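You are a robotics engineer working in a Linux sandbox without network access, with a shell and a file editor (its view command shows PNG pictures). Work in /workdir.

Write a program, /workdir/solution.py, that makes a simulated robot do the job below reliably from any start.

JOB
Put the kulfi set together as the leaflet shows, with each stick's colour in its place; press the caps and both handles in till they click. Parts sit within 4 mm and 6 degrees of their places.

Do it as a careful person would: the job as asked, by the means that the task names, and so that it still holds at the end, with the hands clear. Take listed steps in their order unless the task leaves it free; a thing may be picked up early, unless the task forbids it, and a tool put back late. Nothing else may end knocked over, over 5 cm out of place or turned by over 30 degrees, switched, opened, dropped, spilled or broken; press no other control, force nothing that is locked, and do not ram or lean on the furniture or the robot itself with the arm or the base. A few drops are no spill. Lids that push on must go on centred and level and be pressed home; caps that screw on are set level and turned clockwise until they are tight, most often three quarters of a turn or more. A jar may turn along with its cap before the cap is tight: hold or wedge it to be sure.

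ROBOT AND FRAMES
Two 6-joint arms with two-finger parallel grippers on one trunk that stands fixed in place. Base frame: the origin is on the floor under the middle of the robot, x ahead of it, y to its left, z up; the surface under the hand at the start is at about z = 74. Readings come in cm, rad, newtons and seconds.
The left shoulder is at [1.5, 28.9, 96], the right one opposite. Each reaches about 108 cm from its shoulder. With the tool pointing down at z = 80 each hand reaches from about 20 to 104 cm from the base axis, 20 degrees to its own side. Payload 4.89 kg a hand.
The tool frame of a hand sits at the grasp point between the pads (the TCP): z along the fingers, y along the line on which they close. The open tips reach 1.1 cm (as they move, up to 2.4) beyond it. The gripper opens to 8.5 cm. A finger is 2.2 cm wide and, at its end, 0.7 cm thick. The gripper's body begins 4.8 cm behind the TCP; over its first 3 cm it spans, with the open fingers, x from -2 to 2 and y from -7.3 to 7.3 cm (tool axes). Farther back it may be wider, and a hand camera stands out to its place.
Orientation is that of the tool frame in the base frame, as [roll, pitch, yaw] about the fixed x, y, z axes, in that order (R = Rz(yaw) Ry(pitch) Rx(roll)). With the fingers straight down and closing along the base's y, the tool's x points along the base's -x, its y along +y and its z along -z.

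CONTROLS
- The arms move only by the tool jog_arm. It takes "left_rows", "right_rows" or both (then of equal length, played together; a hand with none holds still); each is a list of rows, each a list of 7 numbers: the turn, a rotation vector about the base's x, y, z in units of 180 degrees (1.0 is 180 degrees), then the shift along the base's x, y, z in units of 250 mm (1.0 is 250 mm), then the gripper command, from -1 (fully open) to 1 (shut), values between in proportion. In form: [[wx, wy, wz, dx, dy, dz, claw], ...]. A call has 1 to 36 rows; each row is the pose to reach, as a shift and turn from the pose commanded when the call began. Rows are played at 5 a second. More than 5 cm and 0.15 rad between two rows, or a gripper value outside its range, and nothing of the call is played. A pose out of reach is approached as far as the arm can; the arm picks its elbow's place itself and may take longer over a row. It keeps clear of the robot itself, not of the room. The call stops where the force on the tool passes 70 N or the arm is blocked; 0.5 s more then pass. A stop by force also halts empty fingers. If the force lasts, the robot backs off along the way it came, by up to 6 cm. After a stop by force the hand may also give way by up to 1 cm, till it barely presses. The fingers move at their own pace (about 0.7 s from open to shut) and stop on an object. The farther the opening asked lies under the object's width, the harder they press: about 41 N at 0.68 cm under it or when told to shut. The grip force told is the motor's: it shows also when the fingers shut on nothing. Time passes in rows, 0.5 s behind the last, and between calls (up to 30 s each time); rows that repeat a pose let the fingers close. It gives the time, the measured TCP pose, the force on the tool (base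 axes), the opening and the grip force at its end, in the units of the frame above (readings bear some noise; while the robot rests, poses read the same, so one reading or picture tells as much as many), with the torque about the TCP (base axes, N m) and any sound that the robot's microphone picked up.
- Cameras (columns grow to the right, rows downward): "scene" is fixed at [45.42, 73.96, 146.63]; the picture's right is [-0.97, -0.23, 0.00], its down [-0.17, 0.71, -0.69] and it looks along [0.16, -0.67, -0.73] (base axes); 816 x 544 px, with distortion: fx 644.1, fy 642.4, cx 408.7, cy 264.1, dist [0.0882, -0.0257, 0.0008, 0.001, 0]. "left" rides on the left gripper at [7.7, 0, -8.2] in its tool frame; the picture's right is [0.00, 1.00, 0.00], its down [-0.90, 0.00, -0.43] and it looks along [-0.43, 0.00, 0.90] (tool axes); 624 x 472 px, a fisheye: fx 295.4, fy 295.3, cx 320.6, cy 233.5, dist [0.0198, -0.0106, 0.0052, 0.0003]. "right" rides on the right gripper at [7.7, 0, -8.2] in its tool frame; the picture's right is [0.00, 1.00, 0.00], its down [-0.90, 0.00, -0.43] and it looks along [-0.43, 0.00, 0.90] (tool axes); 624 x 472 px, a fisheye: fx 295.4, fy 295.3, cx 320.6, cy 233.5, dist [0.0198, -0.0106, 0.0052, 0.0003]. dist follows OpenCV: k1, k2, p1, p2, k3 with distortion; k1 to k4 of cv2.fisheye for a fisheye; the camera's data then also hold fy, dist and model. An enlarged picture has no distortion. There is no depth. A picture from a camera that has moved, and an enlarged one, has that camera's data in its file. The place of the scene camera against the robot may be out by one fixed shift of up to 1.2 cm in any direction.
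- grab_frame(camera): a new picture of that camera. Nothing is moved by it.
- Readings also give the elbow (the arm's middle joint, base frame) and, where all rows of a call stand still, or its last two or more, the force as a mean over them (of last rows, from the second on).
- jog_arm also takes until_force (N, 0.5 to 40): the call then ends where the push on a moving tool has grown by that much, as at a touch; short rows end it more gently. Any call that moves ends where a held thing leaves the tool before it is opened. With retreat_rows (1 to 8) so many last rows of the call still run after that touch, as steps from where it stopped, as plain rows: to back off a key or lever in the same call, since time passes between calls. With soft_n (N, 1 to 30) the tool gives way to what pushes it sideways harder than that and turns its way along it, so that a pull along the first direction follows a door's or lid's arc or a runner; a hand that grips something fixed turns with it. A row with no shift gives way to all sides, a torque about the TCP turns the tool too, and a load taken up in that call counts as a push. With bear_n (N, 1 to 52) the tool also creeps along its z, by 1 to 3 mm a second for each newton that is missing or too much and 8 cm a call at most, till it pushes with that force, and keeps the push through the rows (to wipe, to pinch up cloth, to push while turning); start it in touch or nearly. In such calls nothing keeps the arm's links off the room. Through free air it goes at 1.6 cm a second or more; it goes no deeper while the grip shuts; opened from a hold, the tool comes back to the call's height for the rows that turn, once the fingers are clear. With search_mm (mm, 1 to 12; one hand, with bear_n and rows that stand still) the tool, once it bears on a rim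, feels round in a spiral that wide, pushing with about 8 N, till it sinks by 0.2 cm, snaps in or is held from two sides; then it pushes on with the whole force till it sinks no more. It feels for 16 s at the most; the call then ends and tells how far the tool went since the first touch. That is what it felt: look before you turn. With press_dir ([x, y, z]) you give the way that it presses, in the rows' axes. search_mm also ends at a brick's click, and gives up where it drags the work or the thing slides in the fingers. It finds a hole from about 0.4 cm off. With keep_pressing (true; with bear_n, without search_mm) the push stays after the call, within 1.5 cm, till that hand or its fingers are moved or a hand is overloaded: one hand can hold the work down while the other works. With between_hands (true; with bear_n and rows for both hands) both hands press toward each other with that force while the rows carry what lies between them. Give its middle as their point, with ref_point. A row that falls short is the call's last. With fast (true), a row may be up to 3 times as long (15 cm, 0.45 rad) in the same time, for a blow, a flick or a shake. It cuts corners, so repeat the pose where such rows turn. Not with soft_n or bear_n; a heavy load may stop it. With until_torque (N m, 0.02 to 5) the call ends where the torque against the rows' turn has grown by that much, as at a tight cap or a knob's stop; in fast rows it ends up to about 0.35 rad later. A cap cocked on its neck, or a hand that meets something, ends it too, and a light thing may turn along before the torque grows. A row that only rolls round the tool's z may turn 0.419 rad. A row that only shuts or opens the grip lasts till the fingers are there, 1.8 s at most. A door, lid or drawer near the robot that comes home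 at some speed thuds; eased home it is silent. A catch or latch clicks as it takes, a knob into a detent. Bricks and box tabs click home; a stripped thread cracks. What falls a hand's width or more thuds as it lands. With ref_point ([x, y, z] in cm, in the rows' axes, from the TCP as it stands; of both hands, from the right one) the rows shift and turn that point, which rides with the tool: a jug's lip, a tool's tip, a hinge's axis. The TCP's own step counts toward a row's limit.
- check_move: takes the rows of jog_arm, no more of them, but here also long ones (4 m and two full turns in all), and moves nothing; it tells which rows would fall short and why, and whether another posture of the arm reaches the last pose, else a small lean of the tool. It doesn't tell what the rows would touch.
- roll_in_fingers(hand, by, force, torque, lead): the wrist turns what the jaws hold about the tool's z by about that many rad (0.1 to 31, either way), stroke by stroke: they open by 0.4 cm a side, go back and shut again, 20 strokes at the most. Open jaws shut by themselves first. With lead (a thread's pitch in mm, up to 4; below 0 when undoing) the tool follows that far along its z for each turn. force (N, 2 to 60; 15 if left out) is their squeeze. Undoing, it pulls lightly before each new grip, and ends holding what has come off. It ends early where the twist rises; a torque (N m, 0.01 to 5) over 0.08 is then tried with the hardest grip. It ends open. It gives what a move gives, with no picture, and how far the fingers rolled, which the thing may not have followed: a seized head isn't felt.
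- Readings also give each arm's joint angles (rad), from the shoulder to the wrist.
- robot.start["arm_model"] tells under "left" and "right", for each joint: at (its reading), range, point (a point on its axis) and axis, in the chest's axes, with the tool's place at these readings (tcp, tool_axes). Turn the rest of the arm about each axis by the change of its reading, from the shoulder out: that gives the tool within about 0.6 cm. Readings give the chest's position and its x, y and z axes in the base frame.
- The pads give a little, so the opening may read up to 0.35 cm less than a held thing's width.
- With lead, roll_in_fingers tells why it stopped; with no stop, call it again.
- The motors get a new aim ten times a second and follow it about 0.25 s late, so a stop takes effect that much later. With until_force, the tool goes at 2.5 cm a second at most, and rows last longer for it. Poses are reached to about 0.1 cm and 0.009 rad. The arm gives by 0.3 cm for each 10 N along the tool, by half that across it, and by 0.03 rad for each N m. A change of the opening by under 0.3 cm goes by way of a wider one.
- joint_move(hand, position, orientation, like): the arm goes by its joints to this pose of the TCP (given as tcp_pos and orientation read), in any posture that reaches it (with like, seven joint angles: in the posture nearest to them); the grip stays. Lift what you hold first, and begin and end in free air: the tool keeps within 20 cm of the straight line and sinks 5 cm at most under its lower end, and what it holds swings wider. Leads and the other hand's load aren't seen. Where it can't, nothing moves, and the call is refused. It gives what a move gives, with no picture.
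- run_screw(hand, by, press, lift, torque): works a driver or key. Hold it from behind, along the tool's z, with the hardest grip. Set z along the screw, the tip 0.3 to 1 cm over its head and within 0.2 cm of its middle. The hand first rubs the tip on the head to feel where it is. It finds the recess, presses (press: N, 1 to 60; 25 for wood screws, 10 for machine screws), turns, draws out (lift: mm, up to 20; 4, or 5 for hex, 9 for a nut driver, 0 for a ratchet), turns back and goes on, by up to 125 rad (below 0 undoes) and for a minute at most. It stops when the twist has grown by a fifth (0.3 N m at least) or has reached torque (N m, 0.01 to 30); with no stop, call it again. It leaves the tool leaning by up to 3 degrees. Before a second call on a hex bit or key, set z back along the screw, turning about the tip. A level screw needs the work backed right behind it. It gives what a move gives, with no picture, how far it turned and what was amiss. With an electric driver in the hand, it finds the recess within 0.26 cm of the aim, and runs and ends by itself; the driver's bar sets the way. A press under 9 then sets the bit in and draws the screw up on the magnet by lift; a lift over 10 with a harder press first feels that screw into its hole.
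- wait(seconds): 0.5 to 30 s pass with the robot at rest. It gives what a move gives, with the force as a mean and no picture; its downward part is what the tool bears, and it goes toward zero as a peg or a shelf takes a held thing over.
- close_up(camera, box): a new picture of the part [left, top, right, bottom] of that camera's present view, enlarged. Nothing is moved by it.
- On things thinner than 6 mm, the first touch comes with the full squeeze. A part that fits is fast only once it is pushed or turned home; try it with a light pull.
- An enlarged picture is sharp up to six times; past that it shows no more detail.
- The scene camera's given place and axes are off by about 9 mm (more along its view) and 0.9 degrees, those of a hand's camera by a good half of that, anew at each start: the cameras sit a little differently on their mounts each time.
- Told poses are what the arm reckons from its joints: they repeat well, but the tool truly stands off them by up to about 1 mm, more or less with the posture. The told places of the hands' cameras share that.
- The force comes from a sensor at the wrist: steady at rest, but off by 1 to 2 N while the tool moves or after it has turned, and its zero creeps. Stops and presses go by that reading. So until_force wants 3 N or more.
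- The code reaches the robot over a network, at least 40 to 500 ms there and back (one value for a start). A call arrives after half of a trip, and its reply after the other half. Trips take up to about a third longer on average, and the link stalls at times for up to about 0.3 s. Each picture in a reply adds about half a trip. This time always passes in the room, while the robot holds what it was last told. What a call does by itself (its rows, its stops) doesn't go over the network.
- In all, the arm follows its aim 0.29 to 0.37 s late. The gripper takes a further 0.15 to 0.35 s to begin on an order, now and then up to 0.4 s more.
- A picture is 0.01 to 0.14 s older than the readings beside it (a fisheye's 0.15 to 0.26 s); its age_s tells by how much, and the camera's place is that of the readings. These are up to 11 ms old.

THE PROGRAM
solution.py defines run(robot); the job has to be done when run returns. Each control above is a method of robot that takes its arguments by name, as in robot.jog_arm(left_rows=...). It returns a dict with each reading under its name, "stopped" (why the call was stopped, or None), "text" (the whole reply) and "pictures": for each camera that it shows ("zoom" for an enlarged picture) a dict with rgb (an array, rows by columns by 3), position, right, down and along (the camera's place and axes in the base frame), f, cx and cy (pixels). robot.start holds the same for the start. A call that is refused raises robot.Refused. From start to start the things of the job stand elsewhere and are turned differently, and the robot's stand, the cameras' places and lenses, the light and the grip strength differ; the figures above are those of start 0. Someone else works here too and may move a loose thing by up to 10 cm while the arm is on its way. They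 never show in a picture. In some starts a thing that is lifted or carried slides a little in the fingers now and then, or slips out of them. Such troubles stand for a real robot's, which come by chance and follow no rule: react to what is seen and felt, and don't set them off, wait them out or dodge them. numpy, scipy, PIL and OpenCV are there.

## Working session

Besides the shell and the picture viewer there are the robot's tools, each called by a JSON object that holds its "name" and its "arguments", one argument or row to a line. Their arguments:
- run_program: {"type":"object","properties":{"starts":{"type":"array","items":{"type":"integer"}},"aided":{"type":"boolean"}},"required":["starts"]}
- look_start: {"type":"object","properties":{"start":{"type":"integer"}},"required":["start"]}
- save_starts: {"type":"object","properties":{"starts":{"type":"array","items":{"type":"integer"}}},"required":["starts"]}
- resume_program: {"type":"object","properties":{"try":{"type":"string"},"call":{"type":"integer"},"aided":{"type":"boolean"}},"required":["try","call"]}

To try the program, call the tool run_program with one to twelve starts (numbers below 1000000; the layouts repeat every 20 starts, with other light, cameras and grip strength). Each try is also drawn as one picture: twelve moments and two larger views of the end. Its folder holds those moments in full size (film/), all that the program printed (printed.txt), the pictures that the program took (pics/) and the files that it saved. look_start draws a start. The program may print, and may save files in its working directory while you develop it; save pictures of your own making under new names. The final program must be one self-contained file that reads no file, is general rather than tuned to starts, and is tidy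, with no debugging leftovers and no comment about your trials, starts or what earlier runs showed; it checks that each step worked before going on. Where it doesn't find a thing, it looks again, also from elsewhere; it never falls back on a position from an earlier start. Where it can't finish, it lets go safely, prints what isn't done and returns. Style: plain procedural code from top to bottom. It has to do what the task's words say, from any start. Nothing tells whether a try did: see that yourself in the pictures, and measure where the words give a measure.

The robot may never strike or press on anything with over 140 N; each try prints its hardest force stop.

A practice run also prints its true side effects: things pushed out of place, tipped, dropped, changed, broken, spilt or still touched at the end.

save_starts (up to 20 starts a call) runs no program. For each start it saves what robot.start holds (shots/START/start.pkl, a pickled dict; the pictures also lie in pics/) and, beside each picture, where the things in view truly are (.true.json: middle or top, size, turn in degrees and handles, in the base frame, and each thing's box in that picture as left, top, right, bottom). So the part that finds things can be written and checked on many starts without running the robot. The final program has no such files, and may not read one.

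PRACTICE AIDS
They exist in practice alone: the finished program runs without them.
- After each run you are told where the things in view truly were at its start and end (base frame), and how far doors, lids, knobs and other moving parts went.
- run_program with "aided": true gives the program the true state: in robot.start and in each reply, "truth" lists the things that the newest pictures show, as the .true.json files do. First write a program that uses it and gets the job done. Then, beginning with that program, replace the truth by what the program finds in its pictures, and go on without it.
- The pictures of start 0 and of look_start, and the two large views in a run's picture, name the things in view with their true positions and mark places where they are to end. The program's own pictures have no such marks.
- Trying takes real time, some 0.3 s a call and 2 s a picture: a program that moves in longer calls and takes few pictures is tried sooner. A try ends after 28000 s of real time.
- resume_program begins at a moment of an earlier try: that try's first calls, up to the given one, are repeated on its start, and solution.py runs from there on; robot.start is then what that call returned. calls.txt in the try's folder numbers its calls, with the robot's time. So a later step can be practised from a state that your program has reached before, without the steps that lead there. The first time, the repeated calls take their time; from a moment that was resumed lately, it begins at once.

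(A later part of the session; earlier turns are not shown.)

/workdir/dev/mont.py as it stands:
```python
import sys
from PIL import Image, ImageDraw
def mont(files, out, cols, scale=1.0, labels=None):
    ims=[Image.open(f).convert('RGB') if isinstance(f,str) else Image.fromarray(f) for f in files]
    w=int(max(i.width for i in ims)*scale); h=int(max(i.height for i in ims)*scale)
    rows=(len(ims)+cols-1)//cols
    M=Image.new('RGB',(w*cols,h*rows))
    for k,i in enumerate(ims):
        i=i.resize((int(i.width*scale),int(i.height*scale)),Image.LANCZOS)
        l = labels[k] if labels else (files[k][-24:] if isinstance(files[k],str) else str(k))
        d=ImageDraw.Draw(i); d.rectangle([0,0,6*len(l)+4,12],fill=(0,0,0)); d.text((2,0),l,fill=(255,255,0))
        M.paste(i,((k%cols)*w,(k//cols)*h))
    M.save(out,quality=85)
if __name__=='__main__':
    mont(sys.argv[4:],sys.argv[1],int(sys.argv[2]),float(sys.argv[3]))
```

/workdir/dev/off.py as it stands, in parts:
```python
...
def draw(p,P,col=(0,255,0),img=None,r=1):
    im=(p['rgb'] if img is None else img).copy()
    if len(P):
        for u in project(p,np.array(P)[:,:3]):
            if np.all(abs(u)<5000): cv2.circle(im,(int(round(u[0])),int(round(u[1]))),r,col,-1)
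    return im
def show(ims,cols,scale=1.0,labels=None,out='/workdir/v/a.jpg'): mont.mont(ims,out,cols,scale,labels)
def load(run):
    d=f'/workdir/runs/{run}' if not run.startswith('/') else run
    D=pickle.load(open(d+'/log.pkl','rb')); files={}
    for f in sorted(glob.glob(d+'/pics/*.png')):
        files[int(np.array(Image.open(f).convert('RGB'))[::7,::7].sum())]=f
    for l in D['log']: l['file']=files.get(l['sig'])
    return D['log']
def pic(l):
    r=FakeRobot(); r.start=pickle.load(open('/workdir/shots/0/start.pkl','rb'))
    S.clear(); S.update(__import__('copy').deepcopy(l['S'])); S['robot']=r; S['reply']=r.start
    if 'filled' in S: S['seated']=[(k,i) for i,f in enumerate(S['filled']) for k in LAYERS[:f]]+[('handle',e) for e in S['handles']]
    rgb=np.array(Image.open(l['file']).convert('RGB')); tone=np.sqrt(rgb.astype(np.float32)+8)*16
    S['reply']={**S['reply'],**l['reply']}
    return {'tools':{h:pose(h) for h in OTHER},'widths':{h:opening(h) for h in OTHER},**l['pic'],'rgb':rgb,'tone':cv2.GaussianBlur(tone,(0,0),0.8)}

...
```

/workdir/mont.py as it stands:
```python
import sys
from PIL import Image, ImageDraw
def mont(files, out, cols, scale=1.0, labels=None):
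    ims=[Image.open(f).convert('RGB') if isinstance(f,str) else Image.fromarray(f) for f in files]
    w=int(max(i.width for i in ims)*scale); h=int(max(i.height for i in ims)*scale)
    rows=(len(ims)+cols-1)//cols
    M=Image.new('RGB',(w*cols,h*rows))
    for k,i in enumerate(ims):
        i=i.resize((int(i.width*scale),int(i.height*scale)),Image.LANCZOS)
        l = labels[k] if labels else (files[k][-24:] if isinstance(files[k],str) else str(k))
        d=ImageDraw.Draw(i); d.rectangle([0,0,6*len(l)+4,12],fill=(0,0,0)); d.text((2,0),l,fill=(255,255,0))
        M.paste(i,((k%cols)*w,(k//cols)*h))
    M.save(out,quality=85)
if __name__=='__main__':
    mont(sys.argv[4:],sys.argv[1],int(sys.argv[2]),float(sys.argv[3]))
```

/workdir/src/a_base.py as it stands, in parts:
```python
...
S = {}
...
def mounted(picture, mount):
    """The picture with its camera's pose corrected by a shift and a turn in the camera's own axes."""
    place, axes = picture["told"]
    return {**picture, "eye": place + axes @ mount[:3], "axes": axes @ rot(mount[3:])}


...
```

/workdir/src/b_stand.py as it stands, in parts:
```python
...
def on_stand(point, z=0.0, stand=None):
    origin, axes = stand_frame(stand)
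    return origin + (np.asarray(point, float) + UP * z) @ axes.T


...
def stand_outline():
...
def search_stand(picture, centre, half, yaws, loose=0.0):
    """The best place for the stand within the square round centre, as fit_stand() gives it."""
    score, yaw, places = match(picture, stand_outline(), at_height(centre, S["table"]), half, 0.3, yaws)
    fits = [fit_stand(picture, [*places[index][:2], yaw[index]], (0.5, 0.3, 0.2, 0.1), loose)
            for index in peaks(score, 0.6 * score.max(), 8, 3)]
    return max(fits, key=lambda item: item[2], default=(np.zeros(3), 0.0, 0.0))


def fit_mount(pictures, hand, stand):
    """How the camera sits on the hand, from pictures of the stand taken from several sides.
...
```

View /workdir/v/a.jpg

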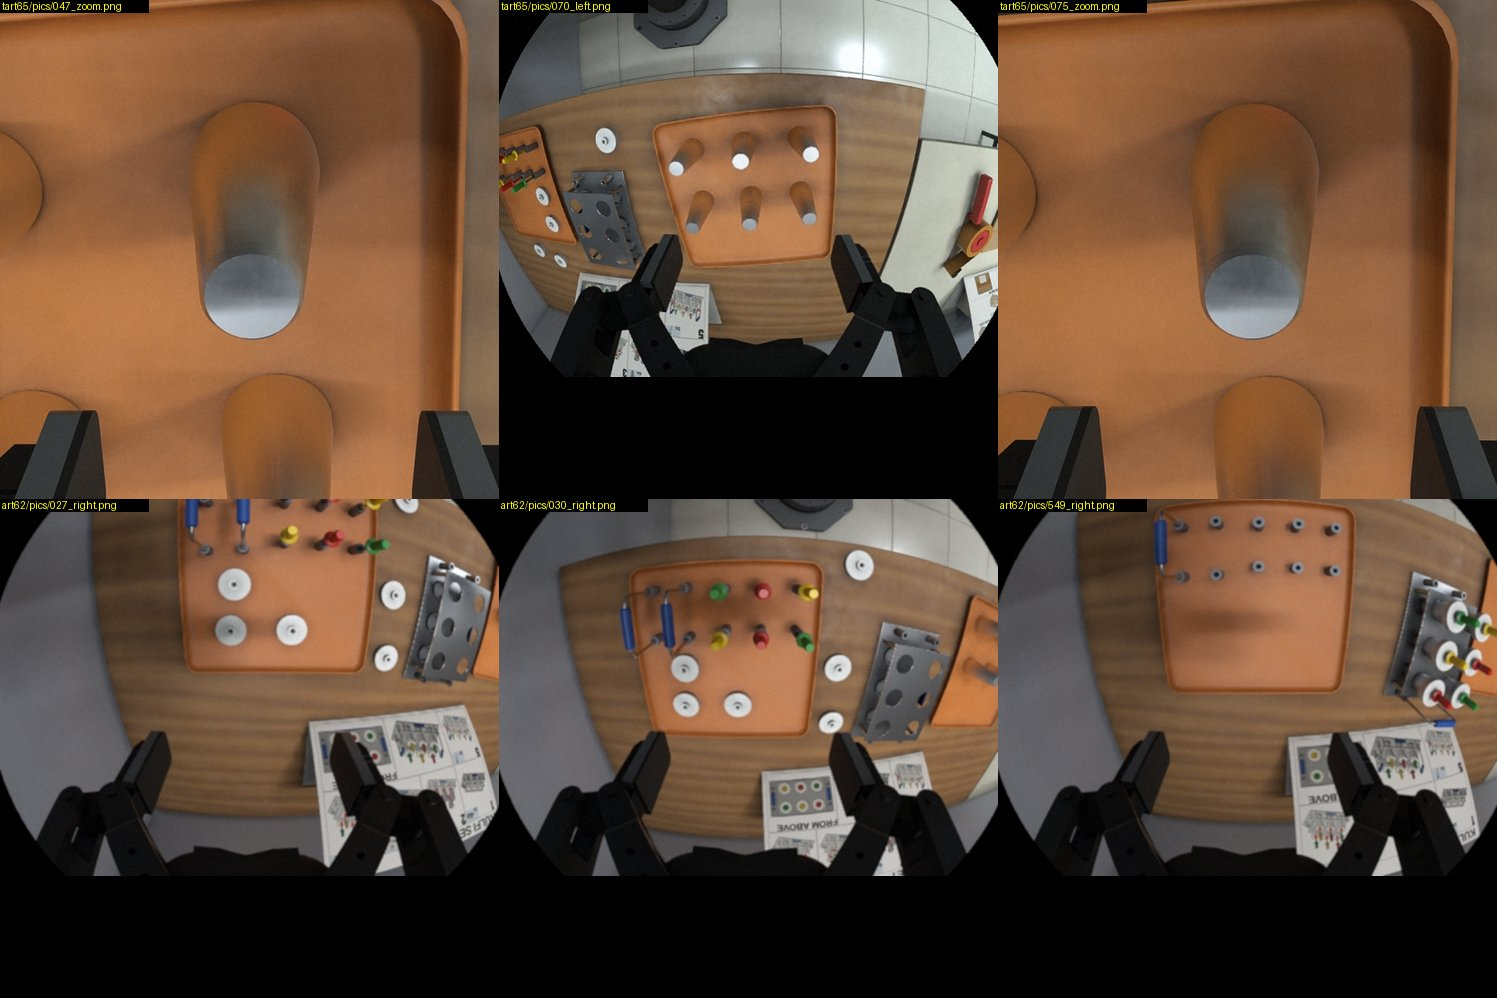

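{"name": "run_program", "arguments": {
  "starts": [62,63,71,72,73,74,75,76,77,78,79],
  "aided": false
}}

```text
start 62: the program ran to its end; ended at 943 s after 463 calls; force stops 0; side effects: none; picture: runs/027_start62/film.png
truly, at the start (base frame, cm): kulfi stand middle [65.1, 6.4, 76.8], turned 175.0 degrees; kulfi mould middle [51.3, 46.0, 79.0], turned -96.0 degrees; kulfi stick middle [54.6, -21.1, 79.7], turned -90.0 degrees; kulfi mould middle [50.4, 37.1, 79.0], turned -96.0 degrees; kulfi stick middle [48.1, -15.4, 79.7], turned -90.0 degrees; kulfi mould middle [49.5, 28.1, 79.0], turned -96.0 degrees; kulfi stick middle [48.2, -26.5, 79.7], turned -90.0 degrees; kulfi mould middle [61.3, 45.1, 79.0], turned -96.0 degrees; kulfi stick middle [54.6, -15.4, 79.7], turned -90.0 degrees; kulfi mould middle [60.4, 36.1, 79.0], turned -96.0 degrees; kulfi stick middle [48.2, -21.0, 79.7], turned -90.0 degrees; kulfi mould middle [59.5, 27.1, 79.0], turned -96.0 degrees; kulfi stick middle [54.6, -26.6, 79.7], turned -90.0 degrees; mould cap middle [72.5, -7.0, 75.0], turned -70.0 degrees; mould cap middle [43.3, -5.4, 75.0], turned 38.0 degrees; mould cap middle [61.1, -33.9, 75.4], turned 71.0 degrees
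truly, at the end (base frame, cm): kulfi stand middle [65.1, 6.4, 76.8], turned 175.0 degrees; kulfi mould middle [58.5, 3.1, 79.4], turned -127.0 degrees; kulfi stick middle [71.2, 1.9, 83.5], turned -79.0 degrees; kulfi mould middle [64.8, 2.6, 79.4], turned -144.0 degrees; kulfi stick middle [59.0, 10.7, 83.5], turned -77.0 degrees; kulfi mould middle [59.0, 10.8, 79.4], turned -156.0 degrees; kulfi stick middle [58.5, 3.1, 83.5], turned -107.0 degrees; kulfi mould middle [71.8, 9.7, 79.4], turned -130.0 degrees; kulfi stick middle [71.8, 9.6, 83.5], turned -81.0 degrees; kulfi mould middle [65.4, 10.2, 79.4], turned -140.0 degrees; kulfi stick middle [65.4, 10.1, 83.5], turned -75.0 degrees; kulfi mould middle [71.2, 2.0, 79.4], turned -157.0 degrees; kulfi stick middle [64.8, 2.5, 83.5], turned -85.0 degrees; mould cap middle [59.0, 10.8, 84.2], turned -76.0 degrees; mould cap middle [71.2, 2.0, 84.2], turned 27.0 degrees; mould cap middle [58.5, 3.1, 84.2], turned -31.0 degrees
The kulfi set is put together.
END sim 943 real 1356 cpu 69 pics 122 20 latched 8

start 63: the program ran to its end; ended at 1000 s after 465 calls; force stops 0; side effects: none; picture: runs/027_start63/film.png
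truly, at the start (base frame, cm): kulfi stand middle [60.3, 2.6, 76.8], turned 180.0 degrees; kulfi mould middle [46.8, 36.1, 79.0], turned -90.0 degrees; kulfi stick middle [49.6, -26.1, 79.7], turned -90.0 degrees; kulfi mould middle [46.8, 27.1, 79.0], turned -90.0 degrees; kulfi stick middle [43.1, -20.4, 79.7], turned -90.0 degrees; kulfi mould middle [46.7, 18.1, 79.0], turned -90.0 degrees; kulfi stick middle [43.2, -31.5, 79.7], turned -90.0 degrees; kulfi mould middle [56.8, 36.1, 79.0], turned -90.0 degrees; kulfi stick middle [49.7, -20.4, 79.7], turned -90.0 degrees; kulfi mould middle [56.8, 27.1, 79.0], turned -90.0 degrees; kulfi stick middle [43.2, -26.0, 79.7], turned -90.0 degrees; kulfi mould middle [56.7, 18.1, 79.0], turned -90.0 degrees; kulfi stick middle [49.6, -31.6, 79.7], turned -90.0 degrees; mould cap middle [55.1, -28.7, 75.4], turned -8.0 degrees; mould cap middle [55.3, -40.3, 75.4], turned 109.0 degrees; mould cap middle [82.8, -27.6, 75.0], turned -132.0 degrees
truly, at the end (base frame, cm): kulfi stand middle [60.3, 2.7, 76.8], turned 180.0 degrees; kulfi mould middle [53.9, -1.0, 79.4], turned -149.0 degrees; kulfi stick middle [60.4, 6.5, 83.5], turned -68.0 degrees; kulfi mould middle [53.8, 6.6, 79.4], turned -154.0 degrees; kulfi stick middle [53.8, 6.5, 83.5], turned -76.0 degrees; kulfi mould middle [60.3, 6.5, 79.4], turned -169.0 degrees; kulfi stick middle [53.8, -1.0, 83.5], turned -20.0 degrees; kulfi mould middle [66.7, 6.5, 79.4], turned -149.0 degrees; kulfi stick middle [66.7, 6.6, 83.5], turned -78.0 degrees; kulfi mould middle [60.3, -1.0, 79.4], turned -159.0 degrees; kulfi stick middle [66.6, -1.1, 83.5], turned -104.0 degrees; kulfi mould middle [66.7, -1.1, 79.4], turned -171.0 degrees; kulfi stick middle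 [60.3, -1.0, 83.5], turned -89.0 degrees; mould cap middle [53.8, 6.6, 84.2], turned -112.0 degrees; mould cap middle [53.9, -1.0, 84.2], turned -116.0 degrees; mould cap middle [66.7, 6.5, 84.2], turned -96.0 degrees
The kulfi set is put together.
END sim 1000 real 1399 cpu 66 pics 122 20 latched 8

start 71: the program ran to its end; ended at 826 s after 452 calls; force stops 0; side effects: none; picture: runs/027_start71/film.png
truly, at the start (base frame, cm): kulfi stand middle [57.5, -1.8, 76.8], turned 81.0 degrees; kulfi mould middle [52.1, 39.7, 79.0], turned -93.0 degrees; kulfi stick middle [54.6, -26.1, 79.7], turned -90.0 degrees; kulfi mould middle [51.6, 30.7, 79.0], turned -93.0 degrees; kulfi stick middle [48.1, -20.4, 79.7], turned -90.0 degrees; kulfi mould middle [51.0, 21.7, 79.0], turned -93.0 degrees; kulfi stick middle [48.2, -31.5, 79.7], turned -90.0 degrees; kulfi mould middle [62.1, 39.0, 79.0], turned -93.0 degrees; kulfi stick middle [54.6, -20.4, 79.7], turned -90.0 degrees; kulfi mould middle [61.6, 30.1, 79.0], turned -93.0 degrees; kulfi stick middle [48.2, -26.0, 79.7], turned -90.0 degrees; kulfi mould middle [61.0, 21.1, 79.0], turned -93.0 degrees; kulfi stick middle [54.6, -31.6, 79.7], turned -90.0 degrees; mould cap middle [43.4, -7.4, 75.0], turned -105.0 degrees; mould cap middle [60.7, -56.2, 75.0], turned 36.0 degrees; mould cap middle [60.6, -32.7, 75.4], turned -144.0 degrees
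truly, at the end (base frame, cm): kulfi stand middle [57.5, -1.8, 76.8], turned 81.0 degrees; kulfi mould middle [62.3, 3.9, 79.4], turned -140.0 degrees; kulfi stick middle [61.3, -2.5, 83.5], turned -72.0 degrees; kulfi mould middle [53.7, -1.1, 79.4], turned -152.0 degrees; kulfi stick middle [62.3, 3.9, 83.5], turned -78.0 degrees; kulfi mould middle [60.2, -8.6, 79.4], turned -156.0 degrees; kulfi stick middle [60.1, -8.7, 83.5], turned -27.0 degrees; kulfi mould middle [52.7, -7.4, 79.4], turned -142.0 degrees; kulfi stick middle [54.7, 5.2, 83.5], turned -70.0 degrees; kulfi mould middle [54.8, 5.2, 79.4], turned -147.0 degrees; kulfi stick middle [52.7, -7.4, 83.5], turned -61.0 degrees; kulfi mould middle [61.2, -2.4, 79.4], turned -161.0 degrees; kulfi stick middle [53.7, -1.1, 83.5], turned -84.0 degrees; mould cap middle [54.8, 5.2, 84.2], turned -104.0 degrees; mould cap middle [52.7, -7.4, 84.2], turned 154.0 degrees; mould cap middle [53.7, -1.1, 84.2], turned 106.0 degrees
The kulfi set is put together.
END sim 826 real 1189 cpu 60 pics 114 20 latched 8

start 72: the program ran to its end; ended at 814 s after 451 calls; force stops 0; side effects: none; picture: runs/027_start72/film.png
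truly, at the start (base frame, cm): kulfi stand middle [65.6, 3.1, 76.8], turned -91.0 degrees; kulfi mould middle [55.4, 45.9, 79.0], turned -95.0 degrees; kulfi stick middle [59.6, -21.1, 79.7], turned -90.0 degrees; kulfi mould middle [54.6, 37.0, 79.0], turned -95.0 degrees; kulfi stick middle [53.1, -15.4, 79.7], turned -90.0 degrees; kulfi mould middle [53.8, 28.0, 79.0], turned -95.0 degrees; kulfi stick middle [53.2, -26.5, 79.7], turned -90.0 degrees; kulfi mould middle [65.4, 45.0, 79.0], turned -95.0 degrees; kulfi stick middle [59.6, -15.4, 79.7], turned -90.0 degrees; kulfi mould middle [64.6, 36.1, 79.0], turned -95.0 degrees; kulfi stick middle [53.2, -21.0, 79.7], turned -90.0 degrees; kulfi mould middle [63.8, 27.1, 79.0], turned -95.0 degrees; kulfi stick middle [59.6, -26.6, 79.7], turned -90.0 degrees; mould cap middle [81.2, 2.0, 75.0], turned 144.0 degrees; mould cap middle [63.8, -48.9, 75.0], turned -134.0 degrees; mould cap middle [74.9, -27.5, 75.4], turned -150.0 degrees
truly, at the end (base frame, cm): kulfi stand middle [65.6, 3.1, 76.8], turned -91.0 degrees; kulfi mould middle [61.8, 9.6, 79.4], turned -125.0 degrees; kulfi stick middle [69.5, 9.4, 83.5], turned -72.0 degrees; kulfi mould middle [69.4, 3.0, 79.4], turned -138.0 degrees; kulfi stick middle [69.4, 3.0, 83.5], turned -84.0 degrees; kulfi mould middle [69.6, 9.5, 79.4], turned -154.0 degrees; kulfi stick middle [69.3, -3.4, 83.5], turned -32.0 degrees; kulfi mould middle [61.8, 3.2, 79.4], turned -132.0 degrees; kulfi stick middle [61.9, 9.5, 83.5], turned -74.0 degrees; kulfi mould middle [61.7, -3.2, 79.4], turned -138.0 degrees; kulfi stick middle [61.8, 3.2, 83.5], turned -76.0 degrees; kulfi mould middle [69.3, -3.4, 79.4], turned -147.0 degrees; kulfi stick middle [61.7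, -3.2, 83.5], turned -86.0 degrees; mould cap middle [69.3, -3.4, 84.2], turned 152.0 degrees; mould cap middle [61.7, -3.2, 84.2], turned -2.0 degrees; mould cap middle [69.4, 3.0, 84.2], turned -128.0 degrees
The kulfi set is put together.
END sim 814 real 1178 cpu 58 pics 114 20 latched 8

start 73: the program ran to its end; ended at 1177 s after 641 calls; force stops 0; side effects: none; picture: runs/027_start73/film.png
truly, at the start (base frame, cm): kulfi stand middle [54.5, -2.9, 76.8], turned 28.0 degrees; kulfi mould middle [48.1, 37.4, 79.0], turned -78.0 degrees; kulfi stick middle [54.6, -26.1, 79.7], turned -90.0 degrees; kulfi mould middle [50.0, 28.6, 79.0], turned -78.0 degrees; kulfi stick middle [48.1, -20.4, 79.7], turned -90.0 degrees; kulfi mould middle [51.9, 19.8, 79.0], turned -78.0 degrees; kulfi stick middle [48.2, -31.5, 79.7], turned -90.0 degrees; kulfi mould middle [57.9, 39.5, 79.0], turned -78.0 degrees; kulfi stick middle [54.7, -20.4, 79.7], turned -90.0 degrees; kulfi mould middle [59.8, 30.7, 79.0], turned -78.0 degrees; kulfi stick middle [48.2, -26.0, 79.7], turned -90.0 degrees; kulfi mould middle [61.7, 21.9, 79.0], turned -78.0 degrees; kulfi stick middle [54.6, -31.6, 79.7], turned -90.0 degrees; mould cap middle [49.0, -54.4, 75.0], turned -5.0 degrees; mould cap middle [69.1, -24.0, 75.4], turned -141.0 degrees; mould cap middle [68.3, -52.4, 75.0], turned -92.0 degrees
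truly, at the end (base frame, cm): kulfi stand middle [54.5, -2.8, 76.8], turned 27.0 degrees; kulfi mould middle [52.8, 0.6, 79.4], turned -154.0 degrees; kulfi stick middle [47.1, -2.4, 83.5], turned -66.0 degrees; kulfi mould middle [50.6, -9.1, 79.4], turned 31.0 degrees; kulfi stick middle [62.0, -3.2, 83.5], turned -83.0 degrees; kulfi mould middle [47.1, -2.3, 79.4], turned -178.0 degrees; kulfi stick middle [50.6, -9.2, 83.5], turned -69.0 degrees; kulfi mould middle [62.0, -3.2, 79.4], turned -160.0 degrees; kulfi stick middle [58.4, 3.5, 83.5], turned -73.0 degrees; kulfi mould middle [56.3, -6.1, 79.4], turned -167.0 degrees; kulfi stick middle [56.3, -6.2, 83.5], turned -76.0 degrees; kulfi mould middle [58.4, 3.5, 79.4], turned -171.0 degrees; kulfi stick middle [52.8, 0.6, 83.5], turned -82.0 degrees; mould cap middle [56.3, -6.1, 84.2], turned 76.0 degrees; mould cap middle [58.4, 3.5, 84.2], turned -117.0 degrees; mould cap middle [47.1, -2.3, 84.2], turned 16.0 degrees
The kulfi set is put together.
END sim 1177 real 1694 cpu 135 pics 184 20 latched 8

start 74: the program ran to its end; ended at 49 s after 28 calls; force stops 0; side effects: none; picture: runs/027_start74/film.png
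truly, at the start (base frame, cm): kulfi stand middle [76.3, 3.1, 76.8], turned -96.0 degrees; kulfi mould middle [57.9, 45.0, 79.0], turned -86.0 degrees; kulfi stick middle [64.6, -21.1, 79.7], turned -90.0 degrees; kulfi mould middle [58.5, 36.0, 79.0], turned -86.0 degrees; kulfi stick middle [58.1, -15.4, 79.7], turned -90.0 degrees; kulfi mould middle [59.2, 27.1, 79.0], turned -86.0 degrees; kulfi stick middle [58.2, -26.5, 79.7], turned -90.0 degrees; kulfi mould middle [67.9, 45.7, 79.0], turned -86.0 degrees; kulfi stick middle [64.7, -15.4, 79.7], turned -90.0 degrees; kulfi mould middle [68.5, 36.7, 79.0], turned -86.0 degrees; kulfi stick middle [58.2, -21.0, 79.7], turned -90.0 degrees; kulfi mould middle [69.1, 27.7, 79.0], turned -86.0 degrees; kulfi stick middle [64.6, -26.6, 79.7], turned -90.0 degrees; mould cap middle [58.4, 11.2, 75.0], turned 58.0 degrees; mould cap middle [73.7, -16.5, 75.4], turned 8.0 degrees; mould cap middle [98.4, -30.9, 75.0], turned -30.0 degrees
truly, at the end (base frame, cm): kulfi stand middle [76.3, 3.1, 76.8], turned -96.0 degrees; kulfi mould middle [57.9, 45.0, 79.0], turned -86.0 degrees; kulfi stick middle [64.6, -21.1, 79.7], turned -90.0 degrees; kulfi mould middle [58.5, 36.0, 79.0], turned -86.0 degrees; kulfi stick middle [58.1, -15.4, 79.7], turned -90.0 degrees; kulfi mould middle [59.2, 27.1, 79.0], turned -86.0 degrees; kulfi stick middle [58.2, -26.5, 79.7], turned -90.0 degrees; kulfi mould middle [67.9, 45.7, 79.0], turned -86.0 degrees; kulfi stick middle [64.7, -15.4, 79.7], turned -90.0 degrees; kulfi mould middle [68.5, 36.7, 79.0], turned -86.0 degrees; kulfi stick middle [58.2, -21.0, 79.7], turned -90.0 degrees; kulfi mould middle [69.1, 27.7, 79.0], turned -86.0 degrees; kulfi stick middle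 [64.6, -26.6, 79.7], turned -90.0 degrees; mould cap middle [58.4, 11.2, 75.0], turned 58.0 degrees; mould cap middle [73.7, -16.5, 75.4], turned 8.0 degrees; mould cap middle [98.4, -30.9, 75.0], turned -30.0 degrees
Not done: the left camera could not be checked against the stand
END sim 48 real 76 cpu 2 pics 16 0 latched 0

start 75: the program ran to its end; ended at 1005 s after 455 calls; force stops 0; side effects: none; picture: runs/027_start75/film.png
truly, at the start (base frame, cm): kulfi stand middle [64.4, 3.2, 76.8], turned -88.0 degrees; kulfi mould middle [56.4, 46.5, 79.0], turned -94.0 degrees; kulfi stick middle [59.6, -21.1, 79.7], turned -90.0 degrees; kulfi mould middle [55.7, 37.5, 79.0], turned -94.0 degrees; kulfi stick middle [53.1, -15.4, 79.7], turned -90.0 degrees; kulfi mould middle [55.1, 28.5, 79.0], turned -94.0 degrees; kulfi stick middle [53.2, -26.5, 79.7], turned -90.0 degrees; kulfi mould middle [66.3, 45.8, 79.0], turned -94.0 degrees; kulfi stick middle [59.6, -15.4, 79.7], turned -90.0 degrees; kulfi mould middle [65.7, 36.8, 79.0], turned -94.0 degrees; kulfi stick middle [53.2, -21.0, 79.7], turned -90.0 degrees; kulfi mould middle [65.1, 27.8, 79.0], turned -94.0 degrees; kulfi stick middle [59.6, -26.6, 79.7], turned -90.0 degrees; mould cap middle [50.4, 0.3, 75.0], turned -173.0 degrees; mould cap middle [85.6, -35.2, 75.0], turned -96.0 degrees; mould cap middle [67.4, -38.8, 75.4], turned 20.0 degrees
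truly, at the end (base frame, cm): kulfi stand middle [64.4, 3.2, 76.8], turned -88.0 degrees; kulfi mould middle [68.4, -3.0, 79.4], turned -122.0 degrees; kulfi stick middle [68.0, 9.8, 83.5], turned -66.0 degrees; kulfi mould middle [68.0, 9.8, 79.4], turned -142.0 degrees; kulfi stick middle [68.3, 3.4, 83.5], turned -84.0 degrees; kulfi mould middle [60.6, 3.2, 79.4], turned -145.0 degrees; kulfi stick middle [68.4, -3.0, 83.5], turned -97.0 degrees; kulfi mould middle [68.3, 3.4, 79.4], turned -128.0 degrees; kulfi stick middle [60.4, 9.6, 83.5], turned -73.0 degrees; kulfi mould middle [60.4, 9.5, 79.4], turned -138.0 degrees; kulfi stick middle [60.6, 3.2, 83.5], turned -74.0 degrees; kulfi mould middle [60.8, -3.3, 79.4], turned -148.0 degrees; kulfi stick middle [60.8, -3.3, 83.5], turned -71.0 degrees; mould cap middle [68.3, 3.4, 84.2], turned -174.0 degrees; mould cap middle [68.0, 9.8, 84.2], turned -55.0 degrees; mould cap middle [60.6, 3.2, 84.2], turned -40.0 degrees
The kulfi set is put together.
END sim 1005 real 1403 cpu 69 pics 115 20 latched 8

start 76: the program ran to its end; ended at 844 s after 456 calls; force stops 0; side effects: none; picture: runs/027_start76/film.png
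truly, at the start (base frame, cm): kulfi stand middle [75.7, 4.4, 76.8], turned -93.0 degrees; kulfi mould middle [64.0, 44.2, 79.0], turned -86.0 degrees; kulfi stick middle [68.8, -20.2, 79.7], turned -91.0 degrees; kulfi mould middle [64.7, 35.2, 79.0], turned -86.0 degrees; kulfi stick middle [62.4, -14.5, 79.7], turned -91.0 degrees; kulfi mould middle [65.3, 26.2, 79.0], turned -86.0 degrees; kulfi stick middle [62.4, -25.6, 79.7], turned -91.0 degrees; kulfi mould middle [74.0, 44.9, 79.0], turned -86.0 degrees; kulfi stick middle [68.9, -14.5, 79.7], turned -91.0 degrees; kulfi mould middle [74.7, 35.9, 79.0], turned -86.0 degrees; kulfi stick middle [62.4, -20.1, 79.7], turned -91.0 degrees; kulfi mould middle [75.3, 26.9, 79.0], turned -86.0 degrees; kulfi stick middle [68.7, -25.8, 79.7], turned -91.0 degrees; mould cap middle [103.2, -37.8, 75.0], turned 127.0 degrees; mould cap middle [83.1, -24.4, 75.4], turned 160.0 degrees; mould cap middle [85.6, -14.3, 75.4], turned 87.0 degrees
truly, at the end (base frame, cm): kulfi stand middle [75.7, 4.4, 76.8], turned -92.0 degrees; kulfi mould middle [79.8, 10.7, 79.4], turned -150.0 degrees; kulfi stick middle [79.8, 10.7, 83.5], turned -66.0 degrees; kulfi mould middle [71.6, -1.9, 79.4], turned -156.0 degrees; kulfi stick middle [79.5, 4.3, 83.5], turned -103.0 degrees; kulfi mould middle [72.0, 4.5, 79.4], turned -155.0 degrees; kulfi stick middle [79.2, -2.1, 83.5], turned -32.0 degrees; kulfi mould middle [79.5, 4.3, 79.4], turned -144.0 degrees; kulfi stick middle [72.1, 11.0, 83.5], turned -76.0 degrees; kulfi mould middle [72.2, 11.0, 79.4], turned -155.0 degrees; kulfi stick middle [72.0, 4.6, 83.5], turned -77.0 degrees; kulfi mould middle [79.2, -2.1, 79.4], turned -153.0 degrees; kulfi stick middle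 [71.7, -1.9, 83.5], turned -96.0 degrees; mould cap middle [72.2, 11.0, 84.2], turned 163.0 degrees; mould cap middle [79.8, 10.7, 84.2], turned 175.0 degrees; mould cap middle [72.0, 4.5, 84.2], turned 29.0 degrees
The kulfi set is put together.
END sim 844 real 1291 cpu 65 pics 114 20 latched 8

start 77: the program ran to its end; ended at 927 s after 457 calls; force stops 0; side effects: none; picture: runs/027_start77/film.png
truly, at the start (base frame, cm): kulfi stand middle [77.2, -1.1, 76.8], turned -93.0 degrees; kulfi mould middle [64.4, 37.8, 79.0], turned -90.0 degrees; kulfi stick middle [68.3, -30.5, 79.7], turned -88.0 degrees; kulfi mould middle [64.4, 28.8, 79.0], turned -90.0 degrees; kulfi stick middle [61.7, -25.1, 79.7], turned -88.0 degrees; kulfi mould middle [64.4, 19.8, 79.0], turned -90.0 degrees; kulfi stick middle [62.2, -36.2, 79.7], turned -88.0 degrees; kulfi mould middle [74.4, 37.8, 79.0], turned -90.0 degrees; kulfi stick middle [68.2, -24.8, 79.7], turned -88.0 degrees; kulfi mould middle [74.4, 28.8, 79.0], turned -90.0 degrees; kulfi stick middle [62.0, -30.7, 79.7], turned -88.0 degrees; kulfi mould middle [74.4, 19.8, 79.0], turned -90.0 degrees; kulfi stick middle [68.6, -36.0, 79.7], turned -88.0 degrees; mould cap middle [78.6, -23.5, 75.4], turned -77.0 degrees; mould cap middle [92.0, -31.4, 75.0], turned 179.0 degrees; mould cap middle [75.5, -37.5, 75.4], turned -119.0 degrees
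truly, at the end (base frame, cm): kulfi stand middle [77.2, -1.1, 76.8], turned -93.0 degrees; kulfi mould middle [73.0, -7.2, 79.4], turned -142.0 degrees; kulfi stick middle [73.5, -0.9, 83.5], turned -68.0 degrees; kulfi mould middle [81.4, 5.1, 79.4], turned -161.0 degrees; kulfi stick middle [81.0, -1.3, 83.5], turned -76.0 degrees; kulfi mould middle [73.8, 5.5, 79.4], turned -166.0 degrees; kulfi stick middle [80.7, -7.8, 83.5], turned -31.0 degrees; kulfi mould middle [73.5, -0.9, 79.4], turned -145.0 degrees; kulfi stick middle [73.8, 5.6, 83.5], turned -69.0 degrees; kulfi mould middle [80.7, -7.7, 79.4], turned -152.0 degrees; kulfi stick middle [81.5, 5.1, 83.5], turned -67.0 degrees; kulfi mould middle [81.0, -1.3, 79.4], turned -154.0 degrees; kulfi stick middle [73.0, -7.3, 83.5], turned -96.0 degrees; mould cap middle [73.5, -0.9, 84.2], turned 52.0 degrees; mould cap middle [81.4, 5.1, 84.2], turned -157.0 degrees; mould cap middle [73.8, 5.5, 84.2], turned 60.0 degrees
The kulfi set is put together.
END sim 927 real 1292 cpu 64 pics 116 20 latched 8

start 78: the program ran to its end; ended at 929 s after 472 calls; force stops 0; side effects: none; picture: runs/027_start78/film.png
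truly, at the start (base frame, cm): kulfi stand middle [60.8, 0.2, 76.8], turned 154.0 degrees; kulfi mould middle [55.5, 38.9, 79.0], turned -89.0 degrees; kulfi stick middle [59.6, -26.1, 79.7], turned -90.0 degrees; kulfi mould middle [55.6, 29.9, 79.0], turned -89.0 degrees; kulfi stick middle [53.1, -20.4, 79.7], turned -90.0 degrees; kulfi mould middle [55.7, 20.9, 79.0], turned -89.0 degrees; kulfi stick middle [53.2, -31.5, 79.7], turned -90.0 degrees; kulfi mould middle [65.5, 39.0, 79.0], turned -89.0 degrees; kulfi stick middle [59.7, -20.4, 79.7], turned -90.0 degrees; kulfi mould middle [65.6, 30.0, 79.0], turned -89.0 degrees; kulfi stick middle [53.2, -26.0, 79.7], turned -90.0 degrees; kulfi mould middle [65.7, 21.0, 79.0], turned -89.0 degrees; kulfi stick middle [59.6, -31.6, 79.7], turned -90.0 degrees; mould cap middle [74.1, -55.5, 75.0], turned -113.0 degrees; mould cap middle [77.1, -22.4, 75.4], turned -173.0 degrees; mould cap middle [86.4, -32.3, 75.0], turned -117.0 degrees
truly, at the end (base frame, cm): kulfi stand middle [60.8, 0.2, 76.8], turned 154.0 degrees; kulfi mould middle [68.3, 0.8, 79.4], turned -150.0 degrees; kulfi stick middle [62.5, 3.6, 83.5], turned -67.0 degrees; kulfi mould middle [64.9, -6.0, 79.4], turned -163.0 degrees; kulfi stick middle [56.7, 6.5, 83.5], turned -93.0 degrees; kulfi mould middle [53.4, -0.3, 79.4], turned 176.0 degrees; kulfi stick middle [53.4, -0.3, 83.5], turned -16.0 degrees; kulfi mould middle [62.5, 3.6, 79.4], turned -168.0 degrees; kulfi stick middle [68.3, 0.7, 83.5], turned -76.0 degrees; kulfi mould middle [59.1, -3.1, 79.4], turned -173.0 degrees; kulfi stick middle [64.9, -6.1, 83.5], turned -77.0 degrees; kulfi mould middle [56.8, 6.5, 79.4], turned -177.0 degrees; kulfi stick middle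 [59.1, -3.2, 83.5], turned -87.0 degrees; mould cap middle [53.4, -0.3, 84.2], turned -25.0 degrees; mould cap middle [59.1, -3.1, 84.2], turned -152.0 degrees; mould cap middle [62.5, 3.6, 84.2], turned -100.0 degrees
The kulfi set is put together.
END sim 929 real 1262 cpu 59 pics 123 20 latched 8

start 79: the program ran to its end; ended at 811 s after 453 calls; force stops 0; side effects: none; picture: runs/027_start79/film.png
truly, at the start (base frame, cm): kulfi stand middle [57.4, -1.0, 76.8], turned 1.0 degrees; kulfi mould middle [45.0, 37.1, 79.0], turned -88.0 degrees; kulfi stick middle [49.6, -26.1, 79.7], turned -90.0 degrees; kulfi mould middle [45.4, 28.1, 79.0], turned -88.0 degrees; kulfi stick middle [43.1, -20.4, 79.7], turned -90.0 degrees; kulfi mould middle [45.7, 19.1, 79.0], turned -88.0 degrees; kulfi stick middle [43.2, -31.5, 79.7], turned -90.0 degrees; kulfi mould middle [55.0, 37.5, 79.0], turned -88.0 degrees; kulfi stick middle [49.6, -20.4, 79.7], turned -90.0 degrees; kulfi mould middle [55.4, 28.5, 79.0], turned -88.0 degrees; kulfi stick middle [43.2, -26.0, 79.7], turned -90.0 degrees; kulfi mould middle [55.7, 19.5, 79.0], turned -88.0 degrees; kulfi stick middle [49.6, -31.6, 79.7], turned -90.0 degrees; mould cap middle [60.2, -33.4, 75.4], turned 85.0 degrees; mould cap middle [39.9, -6.0, 75.0], turned 88.0 degrees; mould cap middle [85.7, -40.3, 75.0], turned 45.0 degrees
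truly, at the end (base frame, cm): kulfi stand middle [57.4, -1.0, 76.8], turned 1.0 degrees; kulfi mould middle [63.9, -4.8, 79.4], turned -158.0 degrees; kulfi stick middle [57.5, -4.9, 83.5], turned -73.0 degrees; kulfi mould middle [51.1, -4.9, 79.4], turned -160.0 degrees; kulfi stick middle [63.9, -4.8, 83.5], turned -87.0 degrees; kulfi mould middle [63.8, 2.8, 79.4], turned -175.0 degrees; kulfi stick middle [51.1, -4.9, 83.5], turned -21.0 degrees; kulfi mould middle [51.0, 2.7, 79.4], turned -143.0 degrees; kulfi stick middle [63.8, 2.7, 83.5], turned -78.0 degrees; kulfi mould middle [57.4, 2.8, 79.4], turned -155.0 degrees; kulfi stick middle [51.0, 2.7, 83.5], turned -69.0 degrees; kulfi mould middle [57.5, -4.9, 79.4], turned -171.0 degrees; kulfi stick middle [57.5, 2.8, 83.5], turned -85.0 degrees; mould cap middle [57.5, -4.9, 84.2], turned 82.0 degrees; mould cap middle [57.4, 2.8, 84.2], turned 82.0 degrees; mould cap middle [63.9, -4.8, 84.2], turned 76.0 degrees
The kulfi set is put together.
END sim 811 real 1196 cpu 65 pics 116 20 latched 8
```

```bash
cd /workdir && cat tr.sh && cut -c1-260 runs/027_start74/trace.txt | head -30; python dev/mont.py v/a.jpg 4 0.6 $(ls runs/027_start74/pics/*zoom.png | head -8)
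```

```text
#!/bin/bash
# tr.sh run from to [width]
awk -v a=$2 -v b=$3 '{t=substr($1,2)+0; if(t>=a&&t<=b) print}' /workdir/runs/$1/trace.txt | sed -e 's/, /,/g; s/right/R/g; s/left/L/g; s/z\[0.0,0.0,-\?1.0\]//g' | cut -c1-${4:-200}cut: runs/027_start74/trace.txt: No such file or directory
```

View /workdir/v/a.jpg

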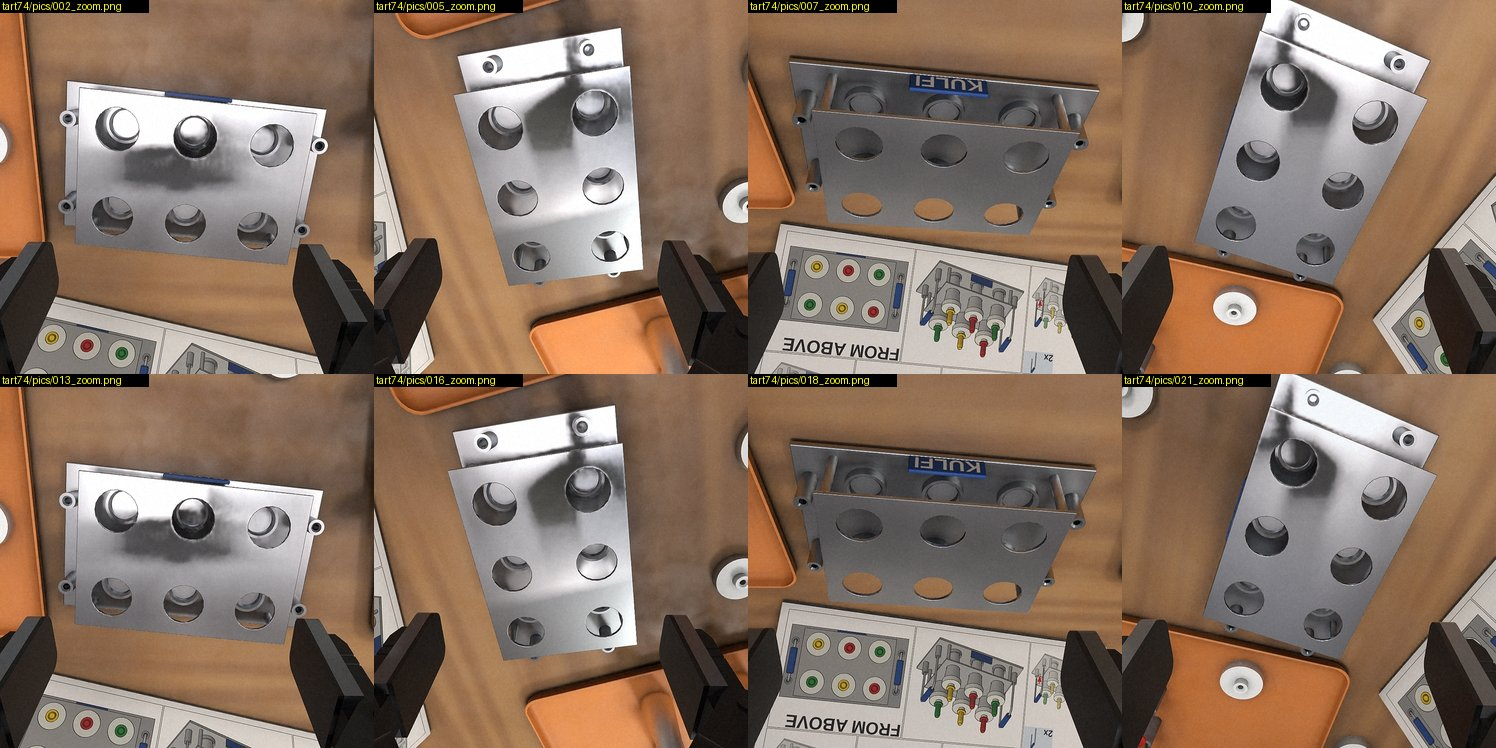

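```bash
cd /workdir && cat > dev/t46.py <<'E'
exec(open('/workdir/dev/off.py').read())
L=load(sys.argv[1]); 
for k,l in enumerate(L[:16]): print(k,l['who'][:3],l['S']['stand'])
for a in (1,6,11):
    ps=[pic(l) for l in L[a:a+4]]
    st=S['stand']
    for p in ps: print('  ',search_stand(p,st,3.0,st[2]+np.arange(-2,3)*0.03,2.0))
    r=fit_mount(ps,'left',st); print(r)
ims=[draw(mounted(p,r[0]),on_stand(stand_outline()[:,:3],r[2],r[1])) for p in ps]
show(ims,2,1.0)
E
python dev/t46.py 027_start74
```

```text
0 ['look_round', 'persevere', 'run'] [60.  0.  0.]
1 ['close_view', 'stand_views', 'calibrate'] [76.643  2.269  1.465]
2 ['close_view', 'stand_views', 'calibrate'] [76.643  2.269  1.465]
3 ['close_view', 'stand_views', 'calibrate'] [76.643  2.269  1.465]
4 ['close_view', 'stand_views', 'calibrate'] [76.643  2.269  1.465]
5 ['wide_view', 'calibrate', 'look_round'] [76.643  2.269  1.465]
6 ['close_view', 'stand_views', 'calibrate'] [75.962  2.294  1.464]
7 ['close_view', 'stand_views', 'calibrate'] [75.962  2.294  1.464]
8 ['close_view', 'stand_views', 'calibrate'] [75.962  2.294  1.464]
9 ['close_view', 'stand_views', 'calibrate'] [75.962  2.294  1.464]
10 ['wide_view', 'calibrate', 'look_round'] [75.962  2.294  1.464]
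11 ['close_view', 'stand_views', 'calibrate'] [75.983  2.228  1.465]
12 ['close_view', 'stand_views', 'calibrate'] [75.983  2.228  1.465]
13 ['close_view', 'stand_views', 'calibrate'] [75.983  2.228  1.465]
14 ['close_view', 'stand_views', 'calibrate'] [75.983  2.228  1.465]
15 ['wide_view', 'calibrate', 'look_round'] [75.983  2.228  1.465]
   (array([76.617,  2.458,  1.463]), np.float64(-1.9085762766896615), 0.857692301273346)
   (array([76.932,  3.469,  1.464]), np.float64(-1.8709584523464697), 0.9384615421295166)
   (array([77.62 ,  2.493,  1.462]), np.float64(-1.2883885759044456), 0.8564307689666748)
   (array([76.043,  2.238,  1.463]), np.float64(-1.8933412082707053), 0.9730769395828247)
(array([ 0.25 ,  0.373, -2.038,  0.004,  0.007, -0.015]), array([76.32 ,  2.964,  1.479]), np.float64(0.08341584333268949), [0.8307692408561707, 0.9730769395828247, 0.878131628036499, 0.9615384340286255])
   (array([76.615,  2.474,  1.463]), np.float64(-1.8719650077236332), 0.8804904222488403)
   (array([76.955,  3.451,  1.462]), np.float64(-1.8590504367899163), 0.9653846025466919)
   (array([77.615,  2.47 ,  1.462]), np.float64(-1.2729899349279172), 0.8582111597061157)
   (array([76.061,  2.199,  1.463]), np.float64(-1.8583688275699324), 0.9769230484962463)
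(array([ 0.415,  0.381, -2.034,  0.004,  0.002, -0.005]), array([76.335,  2.955,  1.468]), np.float64(0.07310766077504234), [0.9418184757232666, 0.9692307710647583, 0.8852912187576294, 0.9730769395828247])
   (array([76.596,  2.473,  1.463]), np.float64(-1.9538092000849414), 0.8846153616905212)
   (array([76.949,  3.452,  1.462]), np.float64(-1.909843769991943), 0.9692307710647583)
   (array([77.617,  2.55 ,  1.462]), np.float64(-1.294610723678064), 0.8627480268478394)
   (array([76.047,  2.23 ,  1.463]), np.float64(-1.893391433602639), 0.9769230484962463)
(array([ 0.536,  0.429, -2.063,  0.005, -0.002, -0.004]), array([76.327,  2.96 ,  1.466]), np.float64(0.08077087514473125), [0.91015625, 0.9575644731521606, 0.8374736905097961, 0.9807692170143127])
```

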